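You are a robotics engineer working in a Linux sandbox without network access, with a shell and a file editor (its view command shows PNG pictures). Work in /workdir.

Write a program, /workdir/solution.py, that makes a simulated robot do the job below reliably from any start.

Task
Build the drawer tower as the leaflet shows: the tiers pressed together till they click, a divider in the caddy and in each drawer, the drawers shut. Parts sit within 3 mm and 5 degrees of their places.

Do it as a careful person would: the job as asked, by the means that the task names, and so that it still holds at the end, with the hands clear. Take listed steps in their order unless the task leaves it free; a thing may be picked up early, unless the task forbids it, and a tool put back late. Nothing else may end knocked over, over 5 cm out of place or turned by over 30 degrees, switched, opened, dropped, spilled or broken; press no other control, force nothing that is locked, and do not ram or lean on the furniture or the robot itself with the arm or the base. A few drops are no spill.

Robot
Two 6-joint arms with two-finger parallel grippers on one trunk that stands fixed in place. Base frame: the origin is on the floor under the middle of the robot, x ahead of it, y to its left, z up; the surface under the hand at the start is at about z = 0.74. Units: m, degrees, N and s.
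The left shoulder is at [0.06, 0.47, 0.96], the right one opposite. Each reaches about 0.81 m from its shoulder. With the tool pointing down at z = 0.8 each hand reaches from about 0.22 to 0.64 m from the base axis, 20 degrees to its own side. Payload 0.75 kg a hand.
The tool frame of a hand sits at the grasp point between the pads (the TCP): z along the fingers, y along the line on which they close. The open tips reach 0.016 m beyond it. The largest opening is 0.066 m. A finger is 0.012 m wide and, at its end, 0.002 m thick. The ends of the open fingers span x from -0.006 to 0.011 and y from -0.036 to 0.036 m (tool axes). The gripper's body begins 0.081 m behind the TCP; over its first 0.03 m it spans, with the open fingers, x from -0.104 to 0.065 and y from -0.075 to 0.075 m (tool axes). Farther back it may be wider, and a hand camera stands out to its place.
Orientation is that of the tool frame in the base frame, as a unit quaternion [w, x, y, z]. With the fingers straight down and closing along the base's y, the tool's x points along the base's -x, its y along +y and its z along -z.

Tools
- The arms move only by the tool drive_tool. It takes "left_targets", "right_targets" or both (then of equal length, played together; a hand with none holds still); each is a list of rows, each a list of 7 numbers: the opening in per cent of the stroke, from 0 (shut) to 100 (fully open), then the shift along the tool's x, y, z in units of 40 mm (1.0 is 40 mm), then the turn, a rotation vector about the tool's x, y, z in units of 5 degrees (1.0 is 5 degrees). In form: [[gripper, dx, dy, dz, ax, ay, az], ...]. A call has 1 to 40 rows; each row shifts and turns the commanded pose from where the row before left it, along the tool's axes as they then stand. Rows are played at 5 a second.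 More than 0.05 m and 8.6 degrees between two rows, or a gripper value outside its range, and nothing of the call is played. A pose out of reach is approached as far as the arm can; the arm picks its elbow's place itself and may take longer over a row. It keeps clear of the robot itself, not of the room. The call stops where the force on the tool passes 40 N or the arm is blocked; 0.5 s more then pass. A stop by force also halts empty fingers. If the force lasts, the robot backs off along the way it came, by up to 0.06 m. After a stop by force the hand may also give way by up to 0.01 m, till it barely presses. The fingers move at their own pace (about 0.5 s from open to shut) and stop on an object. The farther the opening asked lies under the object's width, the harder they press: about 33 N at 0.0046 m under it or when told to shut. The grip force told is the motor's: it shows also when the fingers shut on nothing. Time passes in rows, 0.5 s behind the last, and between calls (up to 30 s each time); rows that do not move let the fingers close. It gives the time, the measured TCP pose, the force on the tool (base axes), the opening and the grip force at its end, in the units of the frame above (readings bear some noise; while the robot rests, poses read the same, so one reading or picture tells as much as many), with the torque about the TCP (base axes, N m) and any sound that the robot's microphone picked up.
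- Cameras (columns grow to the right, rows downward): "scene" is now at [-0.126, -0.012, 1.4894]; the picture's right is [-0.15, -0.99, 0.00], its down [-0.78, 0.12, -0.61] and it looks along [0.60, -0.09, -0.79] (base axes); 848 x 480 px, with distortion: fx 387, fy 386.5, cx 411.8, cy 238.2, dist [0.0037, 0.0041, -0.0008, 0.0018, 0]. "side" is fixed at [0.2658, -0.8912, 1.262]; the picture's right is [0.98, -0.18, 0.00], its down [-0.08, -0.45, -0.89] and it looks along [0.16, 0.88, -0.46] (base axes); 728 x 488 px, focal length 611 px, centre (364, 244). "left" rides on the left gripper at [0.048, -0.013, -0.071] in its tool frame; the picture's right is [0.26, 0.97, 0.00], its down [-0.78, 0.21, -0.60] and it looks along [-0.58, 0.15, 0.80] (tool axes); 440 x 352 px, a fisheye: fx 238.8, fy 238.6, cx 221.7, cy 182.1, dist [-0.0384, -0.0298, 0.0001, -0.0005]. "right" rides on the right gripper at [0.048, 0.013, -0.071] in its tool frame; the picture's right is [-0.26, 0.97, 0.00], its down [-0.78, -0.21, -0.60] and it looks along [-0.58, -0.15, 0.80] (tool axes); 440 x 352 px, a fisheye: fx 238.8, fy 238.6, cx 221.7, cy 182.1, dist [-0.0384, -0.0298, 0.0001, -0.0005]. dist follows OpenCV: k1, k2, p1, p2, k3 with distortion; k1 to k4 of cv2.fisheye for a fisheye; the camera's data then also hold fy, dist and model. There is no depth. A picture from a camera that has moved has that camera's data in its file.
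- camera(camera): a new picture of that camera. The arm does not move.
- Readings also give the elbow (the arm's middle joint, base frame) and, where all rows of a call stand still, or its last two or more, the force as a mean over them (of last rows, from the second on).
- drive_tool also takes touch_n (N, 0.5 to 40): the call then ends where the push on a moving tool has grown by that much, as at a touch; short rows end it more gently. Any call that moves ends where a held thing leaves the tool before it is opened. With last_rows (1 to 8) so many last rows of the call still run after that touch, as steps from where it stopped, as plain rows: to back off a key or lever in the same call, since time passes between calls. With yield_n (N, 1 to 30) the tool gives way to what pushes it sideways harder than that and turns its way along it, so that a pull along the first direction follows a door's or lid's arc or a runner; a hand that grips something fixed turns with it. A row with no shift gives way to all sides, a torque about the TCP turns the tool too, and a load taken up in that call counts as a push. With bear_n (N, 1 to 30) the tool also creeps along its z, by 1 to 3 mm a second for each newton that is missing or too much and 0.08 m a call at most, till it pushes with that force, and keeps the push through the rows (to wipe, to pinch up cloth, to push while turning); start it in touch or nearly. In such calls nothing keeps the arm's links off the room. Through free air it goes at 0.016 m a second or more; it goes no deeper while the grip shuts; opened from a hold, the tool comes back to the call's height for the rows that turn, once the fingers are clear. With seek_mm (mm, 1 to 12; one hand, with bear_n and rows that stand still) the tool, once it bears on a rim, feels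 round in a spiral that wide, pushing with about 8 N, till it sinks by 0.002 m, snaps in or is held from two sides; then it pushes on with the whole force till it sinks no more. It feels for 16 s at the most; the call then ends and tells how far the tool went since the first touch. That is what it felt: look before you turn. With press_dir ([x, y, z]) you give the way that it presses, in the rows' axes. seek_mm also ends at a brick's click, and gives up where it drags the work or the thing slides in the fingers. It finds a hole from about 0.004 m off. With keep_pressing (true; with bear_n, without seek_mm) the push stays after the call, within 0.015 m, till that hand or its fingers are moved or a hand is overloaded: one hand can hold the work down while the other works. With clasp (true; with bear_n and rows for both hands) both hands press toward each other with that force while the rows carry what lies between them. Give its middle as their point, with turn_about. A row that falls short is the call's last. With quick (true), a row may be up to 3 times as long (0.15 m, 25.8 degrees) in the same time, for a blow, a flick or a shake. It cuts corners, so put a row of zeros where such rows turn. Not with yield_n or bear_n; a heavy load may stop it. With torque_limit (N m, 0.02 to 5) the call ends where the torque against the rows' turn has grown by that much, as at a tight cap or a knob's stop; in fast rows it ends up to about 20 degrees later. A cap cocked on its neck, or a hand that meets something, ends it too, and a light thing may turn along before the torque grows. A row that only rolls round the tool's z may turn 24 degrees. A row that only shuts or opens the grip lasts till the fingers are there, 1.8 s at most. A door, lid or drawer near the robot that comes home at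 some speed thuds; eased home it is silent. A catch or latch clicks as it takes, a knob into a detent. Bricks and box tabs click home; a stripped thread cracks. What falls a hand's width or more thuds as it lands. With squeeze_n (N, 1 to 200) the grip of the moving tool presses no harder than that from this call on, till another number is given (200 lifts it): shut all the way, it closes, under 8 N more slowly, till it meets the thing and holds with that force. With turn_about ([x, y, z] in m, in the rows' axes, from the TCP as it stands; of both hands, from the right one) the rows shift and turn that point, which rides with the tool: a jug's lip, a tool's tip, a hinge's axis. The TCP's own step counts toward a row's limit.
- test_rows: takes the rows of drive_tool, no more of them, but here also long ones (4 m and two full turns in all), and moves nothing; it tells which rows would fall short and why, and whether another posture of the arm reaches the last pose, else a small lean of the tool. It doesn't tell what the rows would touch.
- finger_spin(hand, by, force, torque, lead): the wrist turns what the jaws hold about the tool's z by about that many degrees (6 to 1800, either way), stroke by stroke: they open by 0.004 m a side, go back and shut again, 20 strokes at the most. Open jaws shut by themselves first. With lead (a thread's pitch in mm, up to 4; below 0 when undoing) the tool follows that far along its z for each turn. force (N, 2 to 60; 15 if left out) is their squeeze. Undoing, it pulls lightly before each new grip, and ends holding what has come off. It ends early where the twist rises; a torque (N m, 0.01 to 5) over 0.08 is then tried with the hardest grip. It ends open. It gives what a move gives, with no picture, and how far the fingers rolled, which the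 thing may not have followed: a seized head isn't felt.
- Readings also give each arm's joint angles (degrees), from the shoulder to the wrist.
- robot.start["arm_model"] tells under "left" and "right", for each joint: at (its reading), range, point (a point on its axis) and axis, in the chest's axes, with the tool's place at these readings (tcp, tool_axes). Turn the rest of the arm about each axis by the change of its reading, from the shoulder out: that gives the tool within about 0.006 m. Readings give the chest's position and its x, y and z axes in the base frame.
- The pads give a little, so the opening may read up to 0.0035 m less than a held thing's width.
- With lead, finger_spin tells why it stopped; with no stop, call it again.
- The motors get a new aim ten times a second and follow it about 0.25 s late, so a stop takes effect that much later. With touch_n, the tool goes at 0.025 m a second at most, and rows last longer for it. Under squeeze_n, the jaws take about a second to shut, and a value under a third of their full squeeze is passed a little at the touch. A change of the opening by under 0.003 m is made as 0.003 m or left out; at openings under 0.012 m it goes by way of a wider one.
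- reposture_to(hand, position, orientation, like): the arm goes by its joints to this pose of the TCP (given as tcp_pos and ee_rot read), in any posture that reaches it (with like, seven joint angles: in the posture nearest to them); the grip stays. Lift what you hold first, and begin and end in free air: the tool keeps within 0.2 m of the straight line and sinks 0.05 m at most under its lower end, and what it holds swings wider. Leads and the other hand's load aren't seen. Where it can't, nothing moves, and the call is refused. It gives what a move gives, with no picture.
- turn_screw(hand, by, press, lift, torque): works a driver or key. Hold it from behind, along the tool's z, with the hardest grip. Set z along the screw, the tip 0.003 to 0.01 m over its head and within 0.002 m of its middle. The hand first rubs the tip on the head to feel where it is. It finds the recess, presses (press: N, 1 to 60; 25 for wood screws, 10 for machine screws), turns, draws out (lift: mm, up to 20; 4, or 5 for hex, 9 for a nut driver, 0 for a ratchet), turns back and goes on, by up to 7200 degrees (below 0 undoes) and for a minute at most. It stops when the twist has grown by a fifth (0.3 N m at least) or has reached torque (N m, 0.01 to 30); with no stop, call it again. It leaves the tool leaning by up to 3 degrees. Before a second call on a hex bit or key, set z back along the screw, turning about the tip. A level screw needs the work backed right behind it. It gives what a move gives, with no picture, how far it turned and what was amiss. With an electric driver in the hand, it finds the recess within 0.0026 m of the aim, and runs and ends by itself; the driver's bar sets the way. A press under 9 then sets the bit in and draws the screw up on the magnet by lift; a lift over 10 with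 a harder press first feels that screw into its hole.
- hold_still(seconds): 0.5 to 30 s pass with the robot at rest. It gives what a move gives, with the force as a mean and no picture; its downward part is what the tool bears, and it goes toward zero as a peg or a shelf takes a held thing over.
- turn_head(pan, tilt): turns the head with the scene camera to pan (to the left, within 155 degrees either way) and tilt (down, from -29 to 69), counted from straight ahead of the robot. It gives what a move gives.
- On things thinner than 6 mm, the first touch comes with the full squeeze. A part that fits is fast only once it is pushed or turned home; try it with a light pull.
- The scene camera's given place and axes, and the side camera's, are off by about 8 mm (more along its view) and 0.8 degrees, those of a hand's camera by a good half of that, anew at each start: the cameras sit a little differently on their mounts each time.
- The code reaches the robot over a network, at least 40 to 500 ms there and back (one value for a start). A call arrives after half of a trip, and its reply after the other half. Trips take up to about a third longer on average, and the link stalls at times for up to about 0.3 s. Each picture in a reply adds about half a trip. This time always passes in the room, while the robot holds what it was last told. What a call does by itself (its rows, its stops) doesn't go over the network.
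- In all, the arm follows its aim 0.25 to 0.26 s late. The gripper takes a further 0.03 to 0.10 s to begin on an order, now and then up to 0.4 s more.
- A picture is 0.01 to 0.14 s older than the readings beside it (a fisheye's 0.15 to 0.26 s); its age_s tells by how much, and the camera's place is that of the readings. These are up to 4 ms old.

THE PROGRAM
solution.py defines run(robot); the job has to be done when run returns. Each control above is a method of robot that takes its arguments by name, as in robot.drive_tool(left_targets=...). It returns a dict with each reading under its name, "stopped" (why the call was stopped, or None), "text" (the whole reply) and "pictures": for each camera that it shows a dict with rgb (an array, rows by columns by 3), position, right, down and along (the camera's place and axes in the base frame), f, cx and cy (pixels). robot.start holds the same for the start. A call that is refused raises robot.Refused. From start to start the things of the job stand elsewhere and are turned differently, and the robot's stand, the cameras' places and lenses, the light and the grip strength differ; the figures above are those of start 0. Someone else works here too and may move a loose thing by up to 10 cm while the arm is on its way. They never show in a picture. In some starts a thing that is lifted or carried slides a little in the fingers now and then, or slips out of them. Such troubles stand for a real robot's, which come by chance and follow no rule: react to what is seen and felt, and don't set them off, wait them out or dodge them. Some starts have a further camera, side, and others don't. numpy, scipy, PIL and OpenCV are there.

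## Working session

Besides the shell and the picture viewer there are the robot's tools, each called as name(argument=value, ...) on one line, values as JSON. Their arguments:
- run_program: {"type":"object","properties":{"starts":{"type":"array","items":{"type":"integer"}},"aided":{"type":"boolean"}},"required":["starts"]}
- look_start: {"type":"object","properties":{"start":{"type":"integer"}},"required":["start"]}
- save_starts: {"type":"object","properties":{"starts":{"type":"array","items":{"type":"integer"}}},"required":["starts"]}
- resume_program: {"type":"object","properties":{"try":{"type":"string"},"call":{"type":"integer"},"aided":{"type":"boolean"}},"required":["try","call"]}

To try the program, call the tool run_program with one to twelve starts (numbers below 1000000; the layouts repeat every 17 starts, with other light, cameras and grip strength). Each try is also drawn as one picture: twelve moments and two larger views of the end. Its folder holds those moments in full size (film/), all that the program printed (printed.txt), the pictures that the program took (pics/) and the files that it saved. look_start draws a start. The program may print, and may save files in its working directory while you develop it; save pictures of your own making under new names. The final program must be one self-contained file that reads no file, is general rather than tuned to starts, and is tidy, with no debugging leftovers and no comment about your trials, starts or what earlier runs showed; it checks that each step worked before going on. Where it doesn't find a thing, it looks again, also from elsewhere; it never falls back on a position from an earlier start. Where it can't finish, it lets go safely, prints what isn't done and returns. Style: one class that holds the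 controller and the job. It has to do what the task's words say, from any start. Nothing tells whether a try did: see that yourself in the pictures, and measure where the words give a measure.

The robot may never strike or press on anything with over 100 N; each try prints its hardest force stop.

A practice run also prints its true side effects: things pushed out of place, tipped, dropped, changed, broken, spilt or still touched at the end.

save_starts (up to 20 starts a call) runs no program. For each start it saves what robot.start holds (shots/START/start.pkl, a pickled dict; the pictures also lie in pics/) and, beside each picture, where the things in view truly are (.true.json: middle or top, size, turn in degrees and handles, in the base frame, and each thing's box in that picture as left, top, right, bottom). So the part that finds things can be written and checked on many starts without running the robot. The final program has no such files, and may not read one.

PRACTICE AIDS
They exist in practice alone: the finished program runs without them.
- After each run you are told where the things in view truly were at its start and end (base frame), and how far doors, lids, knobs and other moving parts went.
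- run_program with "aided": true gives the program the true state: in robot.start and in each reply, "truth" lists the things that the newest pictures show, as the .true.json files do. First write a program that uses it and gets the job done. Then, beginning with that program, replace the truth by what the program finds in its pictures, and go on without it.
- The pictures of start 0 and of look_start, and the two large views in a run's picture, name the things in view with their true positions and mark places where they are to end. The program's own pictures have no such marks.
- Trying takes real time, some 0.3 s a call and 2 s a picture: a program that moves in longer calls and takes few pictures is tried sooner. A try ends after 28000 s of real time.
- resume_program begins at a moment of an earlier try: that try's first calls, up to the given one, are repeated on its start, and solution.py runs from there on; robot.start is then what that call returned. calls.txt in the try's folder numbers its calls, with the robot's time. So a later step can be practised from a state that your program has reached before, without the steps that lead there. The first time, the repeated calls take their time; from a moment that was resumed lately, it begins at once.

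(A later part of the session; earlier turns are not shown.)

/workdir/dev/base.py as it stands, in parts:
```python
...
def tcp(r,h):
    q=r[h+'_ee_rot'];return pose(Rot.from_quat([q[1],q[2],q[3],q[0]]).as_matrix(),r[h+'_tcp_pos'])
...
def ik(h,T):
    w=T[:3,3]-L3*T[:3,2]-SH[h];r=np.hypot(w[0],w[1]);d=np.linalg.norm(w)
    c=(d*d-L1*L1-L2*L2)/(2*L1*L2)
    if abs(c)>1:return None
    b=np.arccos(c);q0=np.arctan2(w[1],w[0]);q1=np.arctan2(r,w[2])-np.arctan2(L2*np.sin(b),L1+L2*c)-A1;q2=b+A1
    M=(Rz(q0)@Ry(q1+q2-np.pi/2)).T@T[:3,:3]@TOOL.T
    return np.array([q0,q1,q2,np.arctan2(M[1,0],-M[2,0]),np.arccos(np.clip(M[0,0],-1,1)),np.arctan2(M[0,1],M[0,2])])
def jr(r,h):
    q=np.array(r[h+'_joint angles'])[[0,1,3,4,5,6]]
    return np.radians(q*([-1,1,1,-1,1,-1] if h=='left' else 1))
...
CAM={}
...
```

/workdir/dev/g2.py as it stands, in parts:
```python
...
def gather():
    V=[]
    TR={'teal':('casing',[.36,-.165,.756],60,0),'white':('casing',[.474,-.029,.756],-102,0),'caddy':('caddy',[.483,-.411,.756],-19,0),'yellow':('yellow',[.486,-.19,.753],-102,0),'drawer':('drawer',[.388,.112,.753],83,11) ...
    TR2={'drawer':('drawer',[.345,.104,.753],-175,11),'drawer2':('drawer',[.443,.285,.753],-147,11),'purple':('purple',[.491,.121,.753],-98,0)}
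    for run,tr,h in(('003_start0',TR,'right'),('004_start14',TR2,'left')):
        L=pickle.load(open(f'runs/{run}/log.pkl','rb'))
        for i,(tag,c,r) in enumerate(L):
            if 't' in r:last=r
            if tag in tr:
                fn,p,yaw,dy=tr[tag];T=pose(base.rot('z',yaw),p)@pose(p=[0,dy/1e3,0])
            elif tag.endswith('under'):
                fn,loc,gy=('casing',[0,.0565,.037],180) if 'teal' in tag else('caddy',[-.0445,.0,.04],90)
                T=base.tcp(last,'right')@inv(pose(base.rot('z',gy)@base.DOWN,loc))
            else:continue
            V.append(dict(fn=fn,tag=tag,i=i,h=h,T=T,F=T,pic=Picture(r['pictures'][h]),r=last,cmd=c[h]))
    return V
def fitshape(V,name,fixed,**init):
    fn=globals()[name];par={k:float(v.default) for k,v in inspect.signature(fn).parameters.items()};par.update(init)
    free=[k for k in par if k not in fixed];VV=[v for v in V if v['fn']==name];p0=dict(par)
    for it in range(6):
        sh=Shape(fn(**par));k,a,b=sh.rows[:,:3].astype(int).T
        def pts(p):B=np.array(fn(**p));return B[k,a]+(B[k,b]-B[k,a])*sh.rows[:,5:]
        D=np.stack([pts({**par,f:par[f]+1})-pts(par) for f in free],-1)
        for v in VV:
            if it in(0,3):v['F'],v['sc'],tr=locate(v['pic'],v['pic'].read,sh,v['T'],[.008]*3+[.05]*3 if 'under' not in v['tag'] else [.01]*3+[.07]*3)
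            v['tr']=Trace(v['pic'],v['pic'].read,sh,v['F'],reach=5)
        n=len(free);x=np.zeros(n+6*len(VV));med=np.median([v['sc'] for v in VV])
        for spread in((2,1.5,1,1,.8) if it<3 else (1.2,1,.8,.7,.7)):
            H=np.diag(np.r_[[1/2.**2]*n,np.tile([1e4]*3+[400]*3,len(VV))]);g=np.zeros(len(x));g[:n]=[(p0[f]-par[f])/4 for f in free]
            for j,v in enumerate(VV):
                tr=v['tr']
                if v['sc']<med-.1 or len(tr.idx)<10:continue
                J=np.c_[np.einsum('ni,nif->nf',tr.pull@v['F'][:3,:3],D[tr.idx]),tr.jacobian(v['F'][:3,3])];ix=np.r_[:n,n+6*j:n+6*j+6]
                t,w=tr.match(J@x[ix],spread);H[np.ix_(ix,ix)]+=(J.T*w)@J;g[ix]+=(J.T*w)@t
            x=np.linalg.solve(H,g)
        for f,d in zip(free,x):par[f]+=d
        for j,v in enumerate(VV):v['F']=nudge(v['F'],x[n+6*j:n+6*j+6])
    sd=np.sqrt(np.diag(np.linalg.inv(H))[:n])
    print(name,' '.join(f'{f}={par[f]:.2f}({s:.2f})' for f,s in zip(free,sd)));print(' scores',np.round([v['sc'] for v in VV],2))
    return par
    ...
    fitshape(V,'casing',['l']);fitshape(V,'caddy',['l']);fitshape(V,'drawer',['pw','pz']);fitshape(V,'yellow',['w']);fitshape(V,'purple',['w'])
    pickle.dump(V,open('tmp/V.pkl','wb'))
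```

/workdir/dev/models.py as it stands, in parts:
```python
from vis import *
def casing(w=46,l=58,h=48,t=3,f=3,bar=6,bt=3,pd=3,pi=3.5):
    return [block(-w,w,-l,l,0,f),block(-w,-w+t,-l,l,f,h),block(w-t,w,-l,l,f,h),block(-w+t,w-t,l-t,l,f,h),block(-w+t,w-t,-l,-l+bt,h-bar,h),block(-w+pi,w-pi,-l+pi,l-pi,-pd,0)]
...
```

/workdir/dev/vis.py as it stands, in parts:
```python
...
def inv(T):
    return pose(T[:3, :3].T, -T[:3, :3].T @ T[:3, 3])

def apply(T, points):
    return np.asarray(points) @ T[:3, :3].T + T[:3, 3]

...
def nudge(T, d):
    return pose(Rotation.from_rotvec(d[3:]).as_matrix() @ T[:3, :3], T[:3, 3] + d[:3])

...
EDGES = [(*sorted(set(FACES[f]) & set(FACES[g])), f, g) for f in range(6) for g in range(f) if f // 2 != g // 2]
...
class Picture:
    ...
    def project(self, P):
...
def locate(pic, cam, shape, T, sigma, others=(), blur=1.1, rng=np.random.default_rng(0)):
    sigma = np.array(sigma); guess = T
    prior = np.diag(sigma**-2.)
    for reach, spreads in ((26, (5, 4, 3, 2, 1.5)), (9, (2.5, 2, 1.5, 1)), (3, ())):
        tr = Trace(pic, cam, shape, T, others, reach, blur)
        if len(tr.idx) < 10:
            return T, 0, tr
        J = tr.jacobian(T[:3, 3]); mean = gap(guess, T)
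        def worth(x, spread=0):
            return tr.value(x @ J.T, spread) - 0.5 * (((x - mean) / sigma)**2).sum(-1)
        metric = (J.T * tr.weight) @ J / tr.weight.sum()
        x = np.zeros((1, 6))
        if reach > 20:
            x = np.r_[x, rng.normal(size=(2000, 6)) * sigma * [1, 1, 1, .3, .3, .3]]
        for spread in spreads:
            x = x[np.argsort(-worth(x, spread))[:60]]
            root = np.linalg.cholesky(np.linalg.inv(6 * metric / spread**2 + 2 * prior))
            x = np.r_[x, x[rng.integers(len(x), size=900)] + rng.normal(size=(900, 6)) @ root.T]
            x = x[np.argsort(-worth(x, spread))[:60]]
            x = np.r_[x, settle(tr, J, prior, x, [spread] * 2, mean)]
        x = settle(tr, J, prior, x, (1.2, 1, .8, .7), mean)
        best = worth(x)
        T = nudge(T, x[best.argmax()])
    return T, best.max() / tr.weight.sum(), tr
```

View /workdir/tmp/a.png

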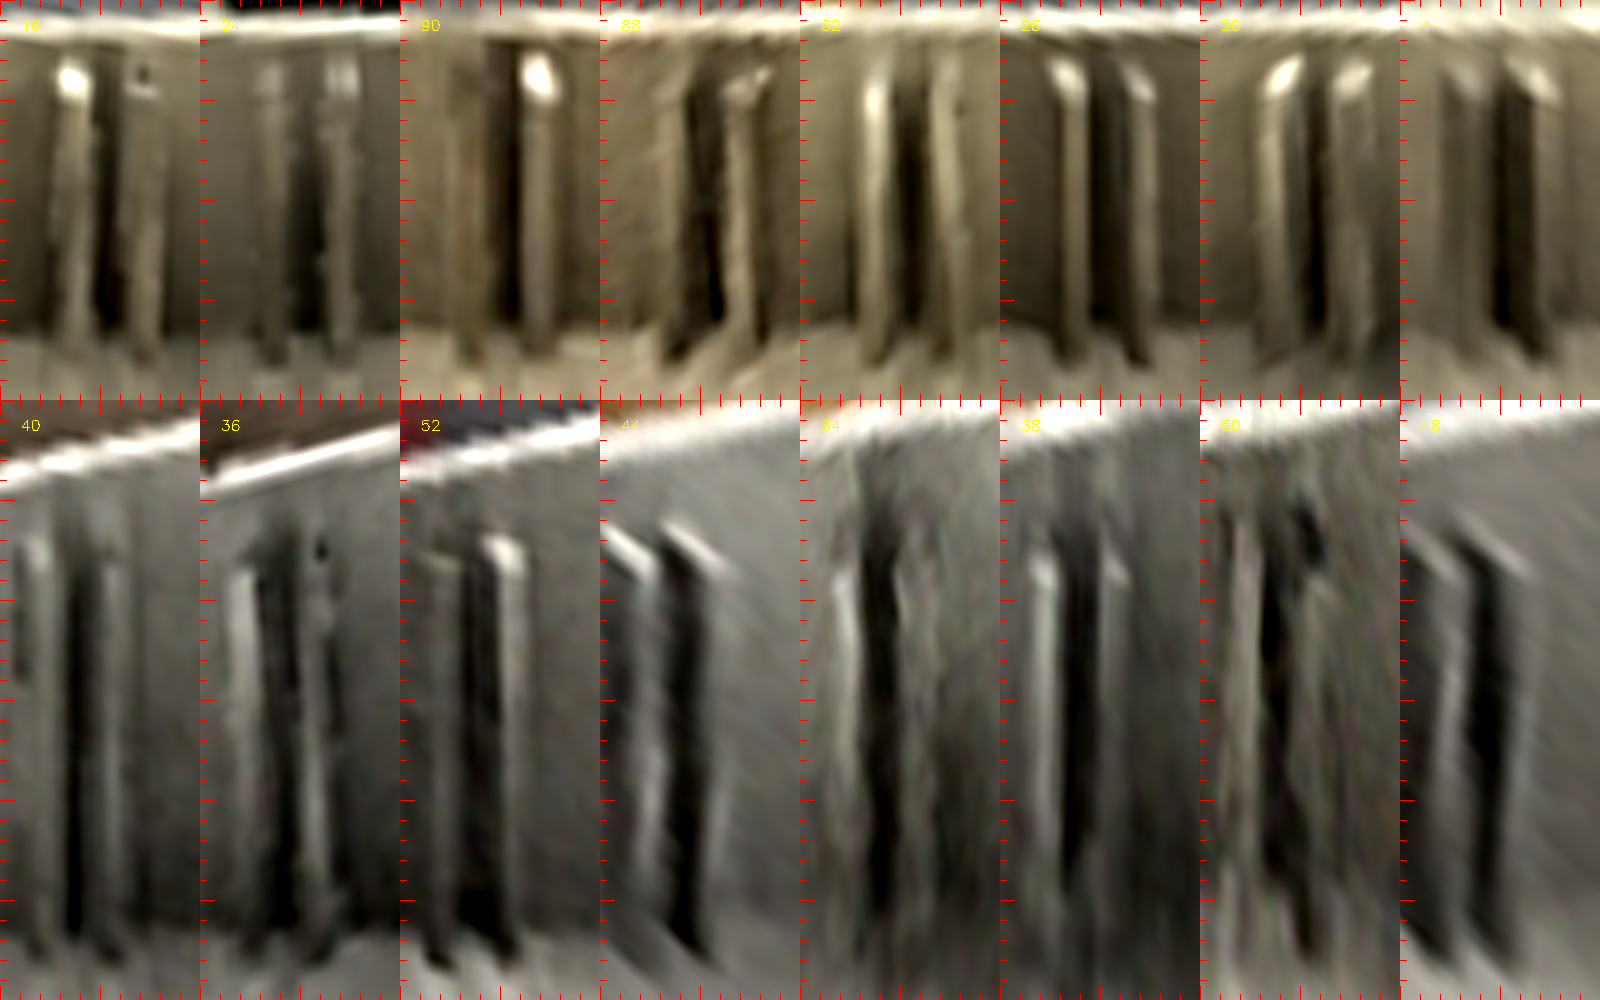

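```bash
cd /workdir && sed -i 's/def casing(w=46,l=58,h=48,t=3,f=3,bar=6,bt=3,pd=3,pi=3.5)/def casing(w=46,l=58,h=46,t=2.5,f=2.5,bar=6,bt=3,pd=5,pi=3.2)/; s/def drawer(.*/def drawer(w=42,back=53,h=34,t=2,f=2.5,pw=45,ph=40,pt=2.6,pz=0,ry=1,rz=30.5,g=2.15,rt=2.4,rd=4.5):/; s/def caddy(.*/def caddy(w=46,l=58,h=62,hf=36,t=2.5,f=2.5,ry=8,rz=42.5,g=2.15,rt=2.4,rd=4.5,pd=5,pi=3.2):/' dev/models.py && sed -i 's/sigma \* \[1, 1, 1, .3, .3, .3\]/sigma * [1, 1, 1, .5, .5, .5]/' dev/vis.py && sed -i 's/\.756\]/.758]/g; s/0,.0565,.037/0,.0565,.035/; s/-.0445,.0,.04\]/-.0445,.0,.038]/; s/med-.1 or/med-.2 or/; s/fitshape(V,.caddy.,\[.l.\])/fitshape(V,"caddy",["l","g","rt"])/; s/\[.pw.,.pz.\]/["w","pz","g","rt"]/' dev/g2.py && python3 dev/g2.py && cat > dev/j1.py <<'E'
import sys;sys.path.insert(0,'dev')
from base import *
import cv2
D=[]
for run in('003_start0','004_start14'):
    L=pickle.load(open(f'runs/{run}/log.pkl','rb'));prev={}
    for tag,c,r in L:
        if 't' not in r:continue
        for h in('left','right'):
            qc=ik(h,c[h])
            if h in prev and abs(qc-prev[h]).max()>.01:
                D.append((h,np.degrees(qc-prev[h]),np.degrees(jr(r,h)-qc),np.degrees(qc),run))
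            prev[h]=qc
for run in('003_start0','004_start14'):
  for h in('left','right'):
    d=[x for x in D if x[0]==h and x[4]==run]
    if len(d)<5:continue
    mv,e=np.array([x[1] for x in d]),np.array([x[2] for x in d])
    print(run,h,len(d))
    for j in range(6):
        p,n=mv[:,j]>3,mv[:,j]<-3
        print('  joint',j,'moving + err %.2f sd %.2f | moving - err %.2f sd %.2f'%(e[p,j].mean(),e[p,j].std(),e[n,j].mean(),e[n,j].std()))
E
python3 dev/j1.py
```

```text
casing w=45.62(0.06) h=46.56(0.27) t=2.23(0.05) f=2.91(0.26) bar=6.27(0.18) bt=3.23(0.10) pd=5.00(2.00) pi=3.20(2.00)
 scores [0.83 0.79 0.81 0.77 0.84 0.75 0.85 0.78 0.81 0.7  0.78 0.83 0.81 0.79 0.83 0.78 0.84 0.84 0.85 0.4  0.52 0.47]
caddy w=45.92(0.07) h=62.01(0.34) hf=35.57(0.32) t=2.35(0.05) f=2.71(0.33) ry=7.95(0.18) rz=42.50(2.00) rd=2.07(0.18) pd=5.32(0.32) pi=3.97(0.24)
 scores [0.83 0.82 0.8  0.84 0.81 0.84 0.81 0.82 0.81 0.85 0.82 0.81 0.64 0.71 0.47]
drawer back=53.67(0.21) h=35.05(0.24) t=1.49(0.05) f=2.91(0.23) pw=45.62(0.15) ph=41.28(0.29) pt=2.29(0.08) ry=1.67(0.18) rz=30.50(2.00) rd=4.07(0.16)
 scores [0.82 0.81 0.77 0.75 0.83 0.74 0.8  0.76 0.73 0.83 0.8  0.79 0.75 0.82 0.8  0.74 0.81 0.82 0.82]
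yellow h=46.87(0.82) t=1.40(0.05) hw=25.31(0.20) hh=11.26(0.45) g=2.30(0.16) ht=5.81(0.16)
 scores [0.54 0.64 0.7  0.66 0.7  0.71 0.54 0.69 0.69 0.73 0.73 0.69]
purple h=29.21(0.76) t=1.34(0.09) hw=25.16(0.29) hh=11.28(0.53) g=2.77(1.42) ht=6.77(1.42)
 scores [0.65 0.38 0.55 0.63 0.67 0.63]
003_start0 right 45
  joint 0 moving + err -0.11 sd 0.14 | moving - err 0.05 sd 0.10
  joint 1 moving + err -0.38 sd 0.39 | moving - err 1.13 sd 0.41
  joint 2 moving + err -0.54 sd 0.29 | moving - err 0.20 sd 0.65
  joint 3 moving + err 0.28 sd 0.37 | moving - err 0.84 sd 0.52
  joint 4 moving + err -0.08 sd 0.50 | moving - err 0.37 sd 0.30
  joint 5 moving + err -0.77 sd 0.42 | moving - err -0.12 sd 0.23
004_start14 left 32
  joint 0 moving + err -0.03 sd 0.09 | moving - err 0.14 sd 0.11
  joint 1 moving + err -0.31 sd 0.18 | moving - err 1.14 sd 0.44
  joint 2 moving + err -0.70 sd 0.24 | moving - err 0.13 sd 0.33
  joint 3 moving + err -0.47 sd 0.41 | moving - err 0.14 sd 0.33
  joint 4 moving + err -0.18 sd 0.29 | moving - err 0.50 sd 0.25
  joint 5 moving + err -0.14 sd 0.30 | moving - err 0.49 sd 0.36
004_start14 right 14
  joint 0 moving + err -0.15 sd 0.06 | moving - err -0.01 sd 0.08
  joint 1 moving + err -0.23 sd 0.25 | moving - err 1.29 sd 0.12
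  joint 2 moving + err -0.40 sd 0.18 | moving - err 0.47 sd 0.10
  joint 3 moving + err -0.37 sd 0.10 | moving - err 0.70 sd 0.40
  joint 4 moving + err -0.35 sd 0.15 | moving - err 0.36 sd 0.20
  joint 5 moving + err -0.23 sd 0.24 | moving - err -0.22 sd 0.07
```

```bash
cd /workdir
cat > dev/j2.py <<'E'
import sys;sys.path.insert(0,'dev')
from g2 import *
from scipy.optimize import least_squares
V=pickle.load(open('tmp/V.pkl','rb'))
for h in('right','left'):
    W=[v for v in V if v['h']==h and 'under' not in v['tag'] and v['sc']>.74 and v['fn'] not in('yellow','purple')]
    tags=sorted({v['tag'] for v in W})
    Cn=inv(base.tcp(W[0]['r'],h))@W[0]['pic'].read;print(gap(Cn,base.CAM[h]))
    def errs(x):
        M=nudge(Cn,x[:6]);out=[]
        for v in W:
            k=tags.index(v['tag']);T=nudge(v['T'],np.r_[x[12+3*k:14+3*k],0,0,0,x[14+3*k]])
            cam=T@inv(v['F'])@v['pic'].read
            qa,qb=base.ik(h,cam@inv(M)),base.ik(h,v['pic'].read@inv(Cn))
            out.append(np.degrees(qa-qb) if qa is not None else np.zeros(6))
        return np.array(out)
    f=lambda x:np.r_[((errs(x)-x[6:12])/[.1,.3,.5,1,1,1]).ravel(),x[:3]/.003,x[3:6]/.008,x[12:]/np.tile([.0005,.0005,.006],len(tags))]
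    x=least_squares(f,np.zeros(12+3*len(tags)),x_scale=np.r_[[.001]*3,[.01]*3,[1]*6,[.001]*3*len(tags)],loss='soft_l1').x
    print(h,'mount',x[:3]*1e3,np.degrees(x[3:6]),'off',x[6:12],x[12:]*1e3)
    for v,e in zip(W,errs(x)):
        q=base.jr(v['r'],h)
        print(v['i'],e.round(1),'q',np.degrees(q).round().astype(int),'lag',np.degrees(q-base.ik(h,v['cmd'])).round(1))
E
python3 dev/j2.py
```

```text
[-0.0004 -0.001  -0.0006  0.0044  0.0076  0.0023]
right mount [-0.4411  1.1669  0.4964] [-0.0838 -0.1589 -0.0233] off [ 0.0761 -0.5481  1.1109  1.1561 -2.8428 -1.3791] [ 3.4853  4.3739 -0.645   0.7977  0.9132  8.2651  4.0458  0.0763  1.7901  4.5159  4.1742  5.5766]
2 [ 0.2 -0.7  1.3  0.9 -3.4 -1.1] q [ 44  20 103   7  52 124] lag [-0.   0.8 -0.3  0.5  0.2 -0.9]
4 [ 0.1 -1.3  2.6  1.1 -3.9 -1.1] q [ 54  45  60  -9  95 139] lag [-0.1 -0.5  0.6  0.4 -0.7 -0.3]
6 [ 0.2 -0.8  1.4  0.9 -3.4 -1.2] q [42 23 98  9 61 68] lag [ 0.1  0.7 -0.1  0.2  0.2 -0.1]
8 [ 0.1 -0.7  1.4  0.9 -3.1 -1. ] q [ 63  26  93 -22  69 103] lag [-0.1 -0.7  0.3  0.3 -0.1 -0.4]
10 [ 0.1 -0.5  1.   1.1 -2.8 -1.2] q [43 24 93  6 68 26] lag [-0.  -0.4 -0.4 -0.   0.3  0.1]
12 [ 0.2 -0.1  0.5  1.  -2.2 -0.9] q [ 62  11 119 -29  44  67] lag [-0.2  0.6 -0.2  0.2  0.2 -0.2]
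14 [ 0.2 -0.5  1.2  0.9 -2.9 -1. ] q [ 45  25  92   0  70 -14] lag [-0.1 -0.7  0.7 -0.1 -0.4 -0. ]
16 [-0.  -0.2  0.2  1.2 -1.9 -1.5] q [ 46   3 130   0  25 -14] lag [-0.2  0.8 -0.5  1.   0.4 -0.9]
18 [ 0.3 -0.3  0.7  0.6 -2.3 -0.6] q [ 47  24  93  -6  67 -55] lag [-0.4 -0.3 -0.3  0.4 -0.  -0.1]
22 [-0.2 -0.3  0.6  1.4 -2.3 -1.7] q [ 49  21  98  -8  61 -97] lag [ 0.1 -1.   0.6  0.5  0.2 -0.2]
24 [ 0.  -0.5  1.1  1.2 -2.9 -1.6] q [  28   26   94   23   68 -132] lag [ 0.2 -1.   0.6 -0.1 -0.3  0. ]
26 [-0.1 -0.5  1.   1.3 -2.8 -1.5] q [  48   20  102   -7   53 -143] lag [-0.1  0.1 -0.3  0.4  0.2  0.1]
28 [-0.  -0.7  1.7  1.1 -3.2 -1.4] q [  35   42   66   13   90 -162] lag [ 0.  -0.5  0.6  0.1 -0.5 -0.1]
30 [ 0.1 -0.6  1.   1.6 -2.9 -1.6] q [ 5 21 99 10 60 84] lag [-0.1  1.4 -0.3  1.4  0.3 -1.5]
32 [ 0.3 -0.6  1.3  1.2 -3.1 -1. ] q [ 23  32  82 -17  79 113] lag [-0.1 -0.4  0.7  1.2 -0.7 -0.6]
34 [-0.1 -0.6  1.2  1.8 -2.9 -2. ] q [ 6 25 94  7 68 33] lag [ 0.1  1.5 -0.2  0.9  0.1 -0.1]
36 [ 0.2 -0.7  1.2  1.2 -3.1 -1.2] q [ 25  13 114 -26  50  72] lag [-0.2  1.  -0.5  1.5  0.  -1.1]
38 [-0.1 -0.6  1.2  1.6 -2.8 -1.6] q [ 8 25 92  2 72 -8] lag [ 0.   0.2  0.2  0.9 -0.2 -0.3]
40 [ 0.3 -0.5  1.   1.  -3.  -0.8] q [ 12   2 129  -8  28   3] lag [-0.2  1.3 -0.6  2.  -0.1 -1.6]
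42 [-0.1 -0.5  1.1  1.6 -2.7 -1.7] q [ 10  24  93  -4  69 -49] lag [-0.  -0.6  0.8  0.9 -0.8 -0.5]
44 [-0.1 -0.5  1.1  2.  -3.  -2.4] q [ -6   8 122  28  40 -86] lag [ 0.3  1.3 -0.3  0.9  0.6 -0.4]
46 [ 0.2 -0.7  1.4  1.1 -3.2 -1. ] q [ 11  21  97  -7  63 -90] lag [-0.3 -0.3  0.5  1.5 -0.4 -0.6]
48 [-0.1 -0.2  0.8  1.5 -2.5 -1.9] q [ -10   23   98   25   66 -127] lag [ 0.  -0.  -0.1  0.6 -0.2 -0.5]
50 [-0.  -0.2  0.4  1.6 -2.1 -1.8] q [  10   20  101   -6   56 -136] lag [-0.2  1.3 -0.3  1.7  0.2 -0.6]
52 [ 0.1 -0.7  1.5  1.1 -3.1 -1.8] q [  -4   39   70   15   88 -157] lag [ 0.1 -0.3  1.   0.6 -0.8 -0.2]
78 [-0.  -1.1  2.2  1.3 -3.9 -1.8] q [ 46  58  32   5  84 130] lag [-0.1  0.2 -0.8  0.   0.6 -0.4]
80 [ 0.1  0.1  0.3  0.7 -2.8 -1.2] q [ 58  41  69 -21  61  52] lag [ 0.   1.6 -0.9  0.4  0.5 -0. ]
82 [ 0.1  0.2 -0.5  0.9 -1.7 -1.3] q [ 48  31  87  -2  41 -11] lag [ 0.2  1.  -0.4 -0.2  0.4  0.4]
84 [ 0.2 -0.  -0.2  0.6 -2.2 -1. ] q [ 36  38  73  21  57 -78] lag [-0.  -0.7  0.7  0.1  0.1 -0.3]
86 [ 0.  -0.8  1.7  1.1 -3.2 -1.5] q [  48   60   27   -5   87 -146] lag [-0.2  0.8 -2.   0.6  1.4 -0. ]
88 [ 0.3 -0.9  1.6  0.6 -3.  -1.1] q [64 45 63 -9 53  9] lag [-0.3  1.5 -0.3  0.2  0.2 -0.6]
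90 [ 0.  -0.9  1.4  1.1 -2.4 -1.9] q [ 54  47  56  15  59 -57] lag [-0.  -0.5 -0.4 -0.2  0.2  0.1]
[ 0.0001  0.0007  0.0009 -0.0055  0.005   0.0046]
left mount [ 1.6586 -3.7385 -7.1817] [-0.0633  0.5168  0.0379] off [-0.9639  0.3259 -0.278   2.8654  0.351   3.117 ] [-0.1294 -0.1434 -3.6708 -0.0597  0.2845  4.1545]
2 [-1.2  0.3 -0.3  3.7  0.4  2.4] q [-53  30  89   3  61  95] lag [ 0.1 -0.3 -0.5  0.2  0.2 -0.5]
4 [-0.9  0.3 -0.1  2.8 -0.   3.1] q [-38  32  89 -24  63 124] lag [-0.  -0.2 -0.8  0.3 -0.1 -0.1]
6 [-1.   0.1  0.1  3.2  0.   2.9] q [-52  30  88   2  64  52] lag [ 0.1 -0.2 -0.7 -0.3  0.4  0.3]
8 [-1.1  0.3 -0.   3.4 -0.   2.7] q [-42  20 112 -28  37  84] lag [-0.2  1.2 -0.9  0.5  0.7 -0.1]
10 [-0.9  0.1  0.   2.8  0.3  3.4] q [-52  30  88   0  64   8] lag [ 0.2 -0.4  0.3 -0.3 -0.2  0.4]
12 [-0.9  0.4 -0.1  2.9  0.   3.3] q [-54  16 119   9  25  -2] lag [ 0.1  1.1 -0.8 -0.1  0.8  0.1]
16 [-0.9  0.4 -0.5  2.3  0.6  3.5] q [-65  23 106  29  46 -70] lag [ 0.2  0.7 -0.7 -0.4  0.7  0.4]
18 [-0.6  0.3 -0.2  1.9  0.3  4.1] q [-52  30  89  -3  61 -80] lag [-0.1 -0.2 -0.1  0.3  0.1  0.1]
20 [-1.   0.9 -1.1  2.8  1.2  3.3] q [ -66   36   82   21   72 -104] lag [ 0.1 -0.5  0.3 -0.4 -0.   0.5]
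22 [-0.7  0.4 -0.5  2.5  0.3  3.6] q [-53  30  90   2  59 141] lag [-0.1  0.5 -0.6  0.   0.3  0.1]
24 [-1.   0.3 -0.3  3.1  0.1  3. ] q [-42  46  63 -15  87 155] lag [ 0.1 -0.5  0.5  0.2 -0.5  0.1]
26 [-1.1  0.2 -0.1  3.3  0.   2.6] q [-14  29  95 -19  63 131] lag [-0.1  1.6 -0.7 -0.3  0.4  0.4]
28 [-0.3  0.3 -0.6  1.3  1.5  5. ] q [-24  11 123  -4  29  24] lag [ 0.2  0.4 -0.3 -1.2  0.1  1.1]
30 [-1.   0.2  0.3  3.3 -0.2  2.4] q [-32  12 121  16  33 -29] lag [ 0.3 -0.3  0.2 -1.4 -0.4  1.5]
32 [-1.   0.4 -0.4  3.   0.6  2.8] q [-38  25 100  19  59 -94] lag [ 0.3 -0.5  0.5 -0.5 -0.6  0.5]
34 [-1.   0.9 -1.1  2.9  1.1  2.8] q [ -32   38   76    7   81 -139] lag [ 0.  -0.3  0.  -0.4 -0.2  0.6]
```

```bash
cd /workdir
cat > dev/f1.py <<'E'
import sys;sys.path.insert(0,'dev')
from models import *
import base,pickle
def fingers(o,x0=-6,x1=11,t=2,a0=-16,a1=24,b=16,c0=-14,c1=20,H=30):
    out=[]
    for s in(-1,1):
        v=np.zeros((2,2,2,3))
        for i,(x,a,c) in enumerate(((x0,a0,c0),(x1,a1,c1))):
            v[i,0,1]=x,o,16;v[i,1,1]=x,o+t,16;v[i,0,0]=a,o,16-H;v[i,1,0]=a,o+b,16-H
        if s<0:v=v[:,::-1]*[1,-1,1]
        out.append(v.reshape(8,3)/1e3)
    return out
V=[]
for i in range(17):
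    s=pickle.load(open(f'shots/{i}/start.pkl','rb'))
    for h in('left','right'):V.append((h,s,Picture(s['pictures'][h])))
for h in('left','right'):
    M=[inv(base.tcp(s,h))@p.read for hh,s,p in V if hh==h]
    print(h,np.mean([m[:3,3] for m in M],0)*1e3,np.std([m[:3,3] for m in M],0)*1e3,Rotation.from_matrix([m[:3,:3] for m in M]).mean().as_rotvec(),Rotation.from_matrix([m[:3,:3] for m in M]).mean().as_euler('xyz',degrees=True))
ims=[]
for h,s,p in V[:32:3][:8]:
    a=cv2.resize(p.rgb[...,::-1].astype(np.uint8),None,fx=1,fy=1)
    cs,_=cv2.findContours(p.dark,cv2.RETR_LIST,cv2.CHAIN_APPROX_NONE);cv2.drawContours(a,cs,-1,(0,0,255))
    for b in fingers(33):
        uv=p.project(apply(inv(base.CAM[h]),b))
        for i,j,_,_ in EDGES:cv2.line(a,tuple(uv[i].astype(int)),tuple(uv[j].astype(int)),(0,255,0))
    ims.append(a[::-1,::-1])
cv2.imwrite('tmp/a.png',np.vstack([np.hstack(ims[:4]),np.hstack(ims[4:8])]))
E
python3 dev/f1.py
```

```text
left [ 47.945  -12.3393 -70.9945] [0.1204 0.1485 0.1375] [-0.5439 -0.4186  1.2638] [-36.642   -0.0076  75.1457]
right [ 47.5644  11.9148 -71.6739] [0.1178 0.1688 0.1462] [-0.4485 -0.5822  1.7599] [-36.6312   0.0262 104.8632]
```

View /workdir/tmp/a.png

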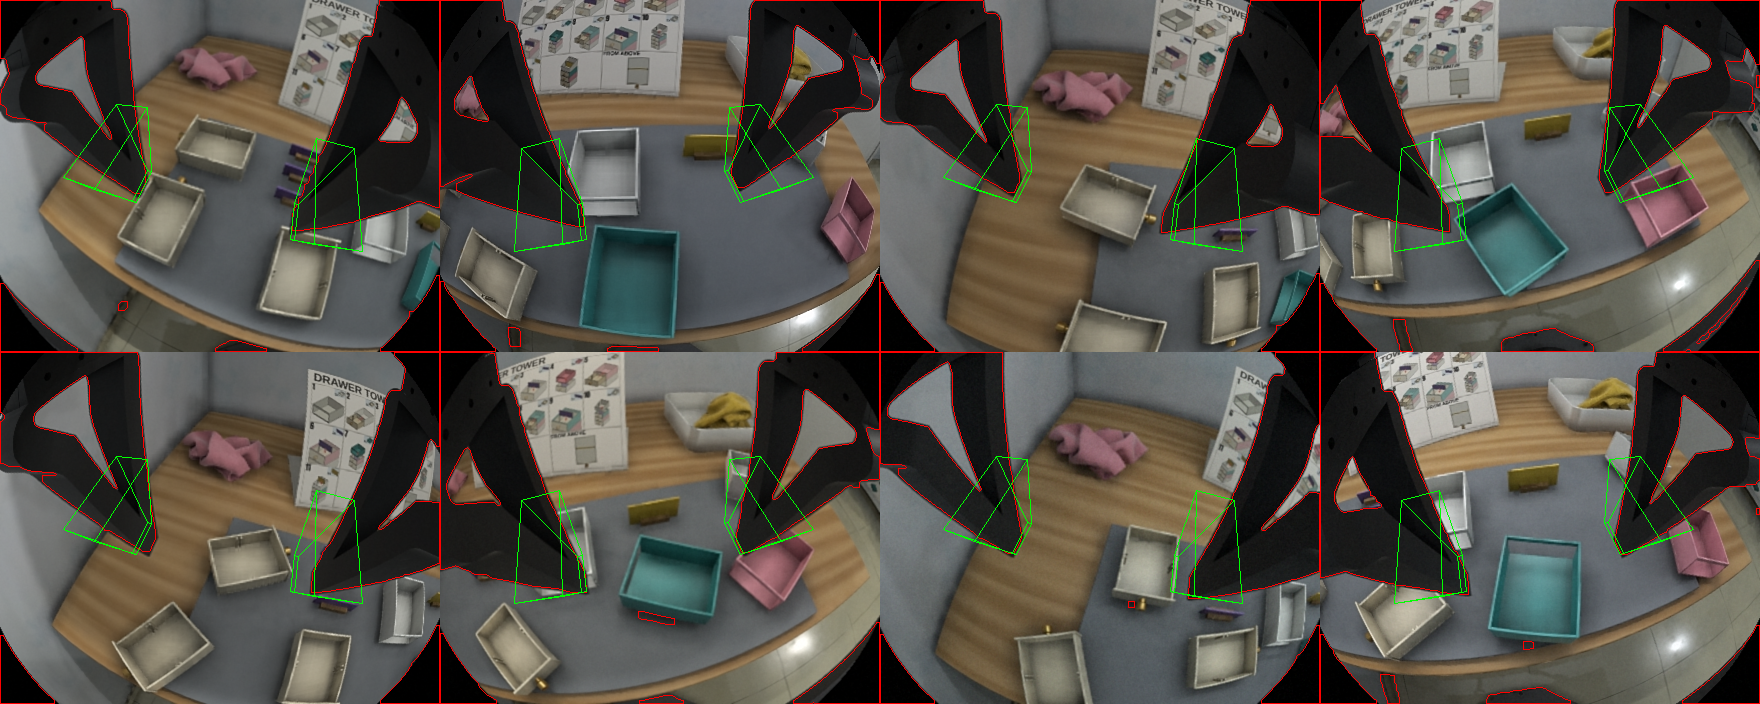

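```bash
cd /workdir; ls; ls dev runs
```

```text
dev
pics
runs
shots
solution.py
start0
tmp
dev:
base.py
dry.py
e1.py
e2.py
e3.py
f1.py
g1.py
g2.py
g3.py
j1.py
j2.py
models.py
mont.py
tagmont.py
vis.py

runs:
002_start16
003_start0
004_start14
```

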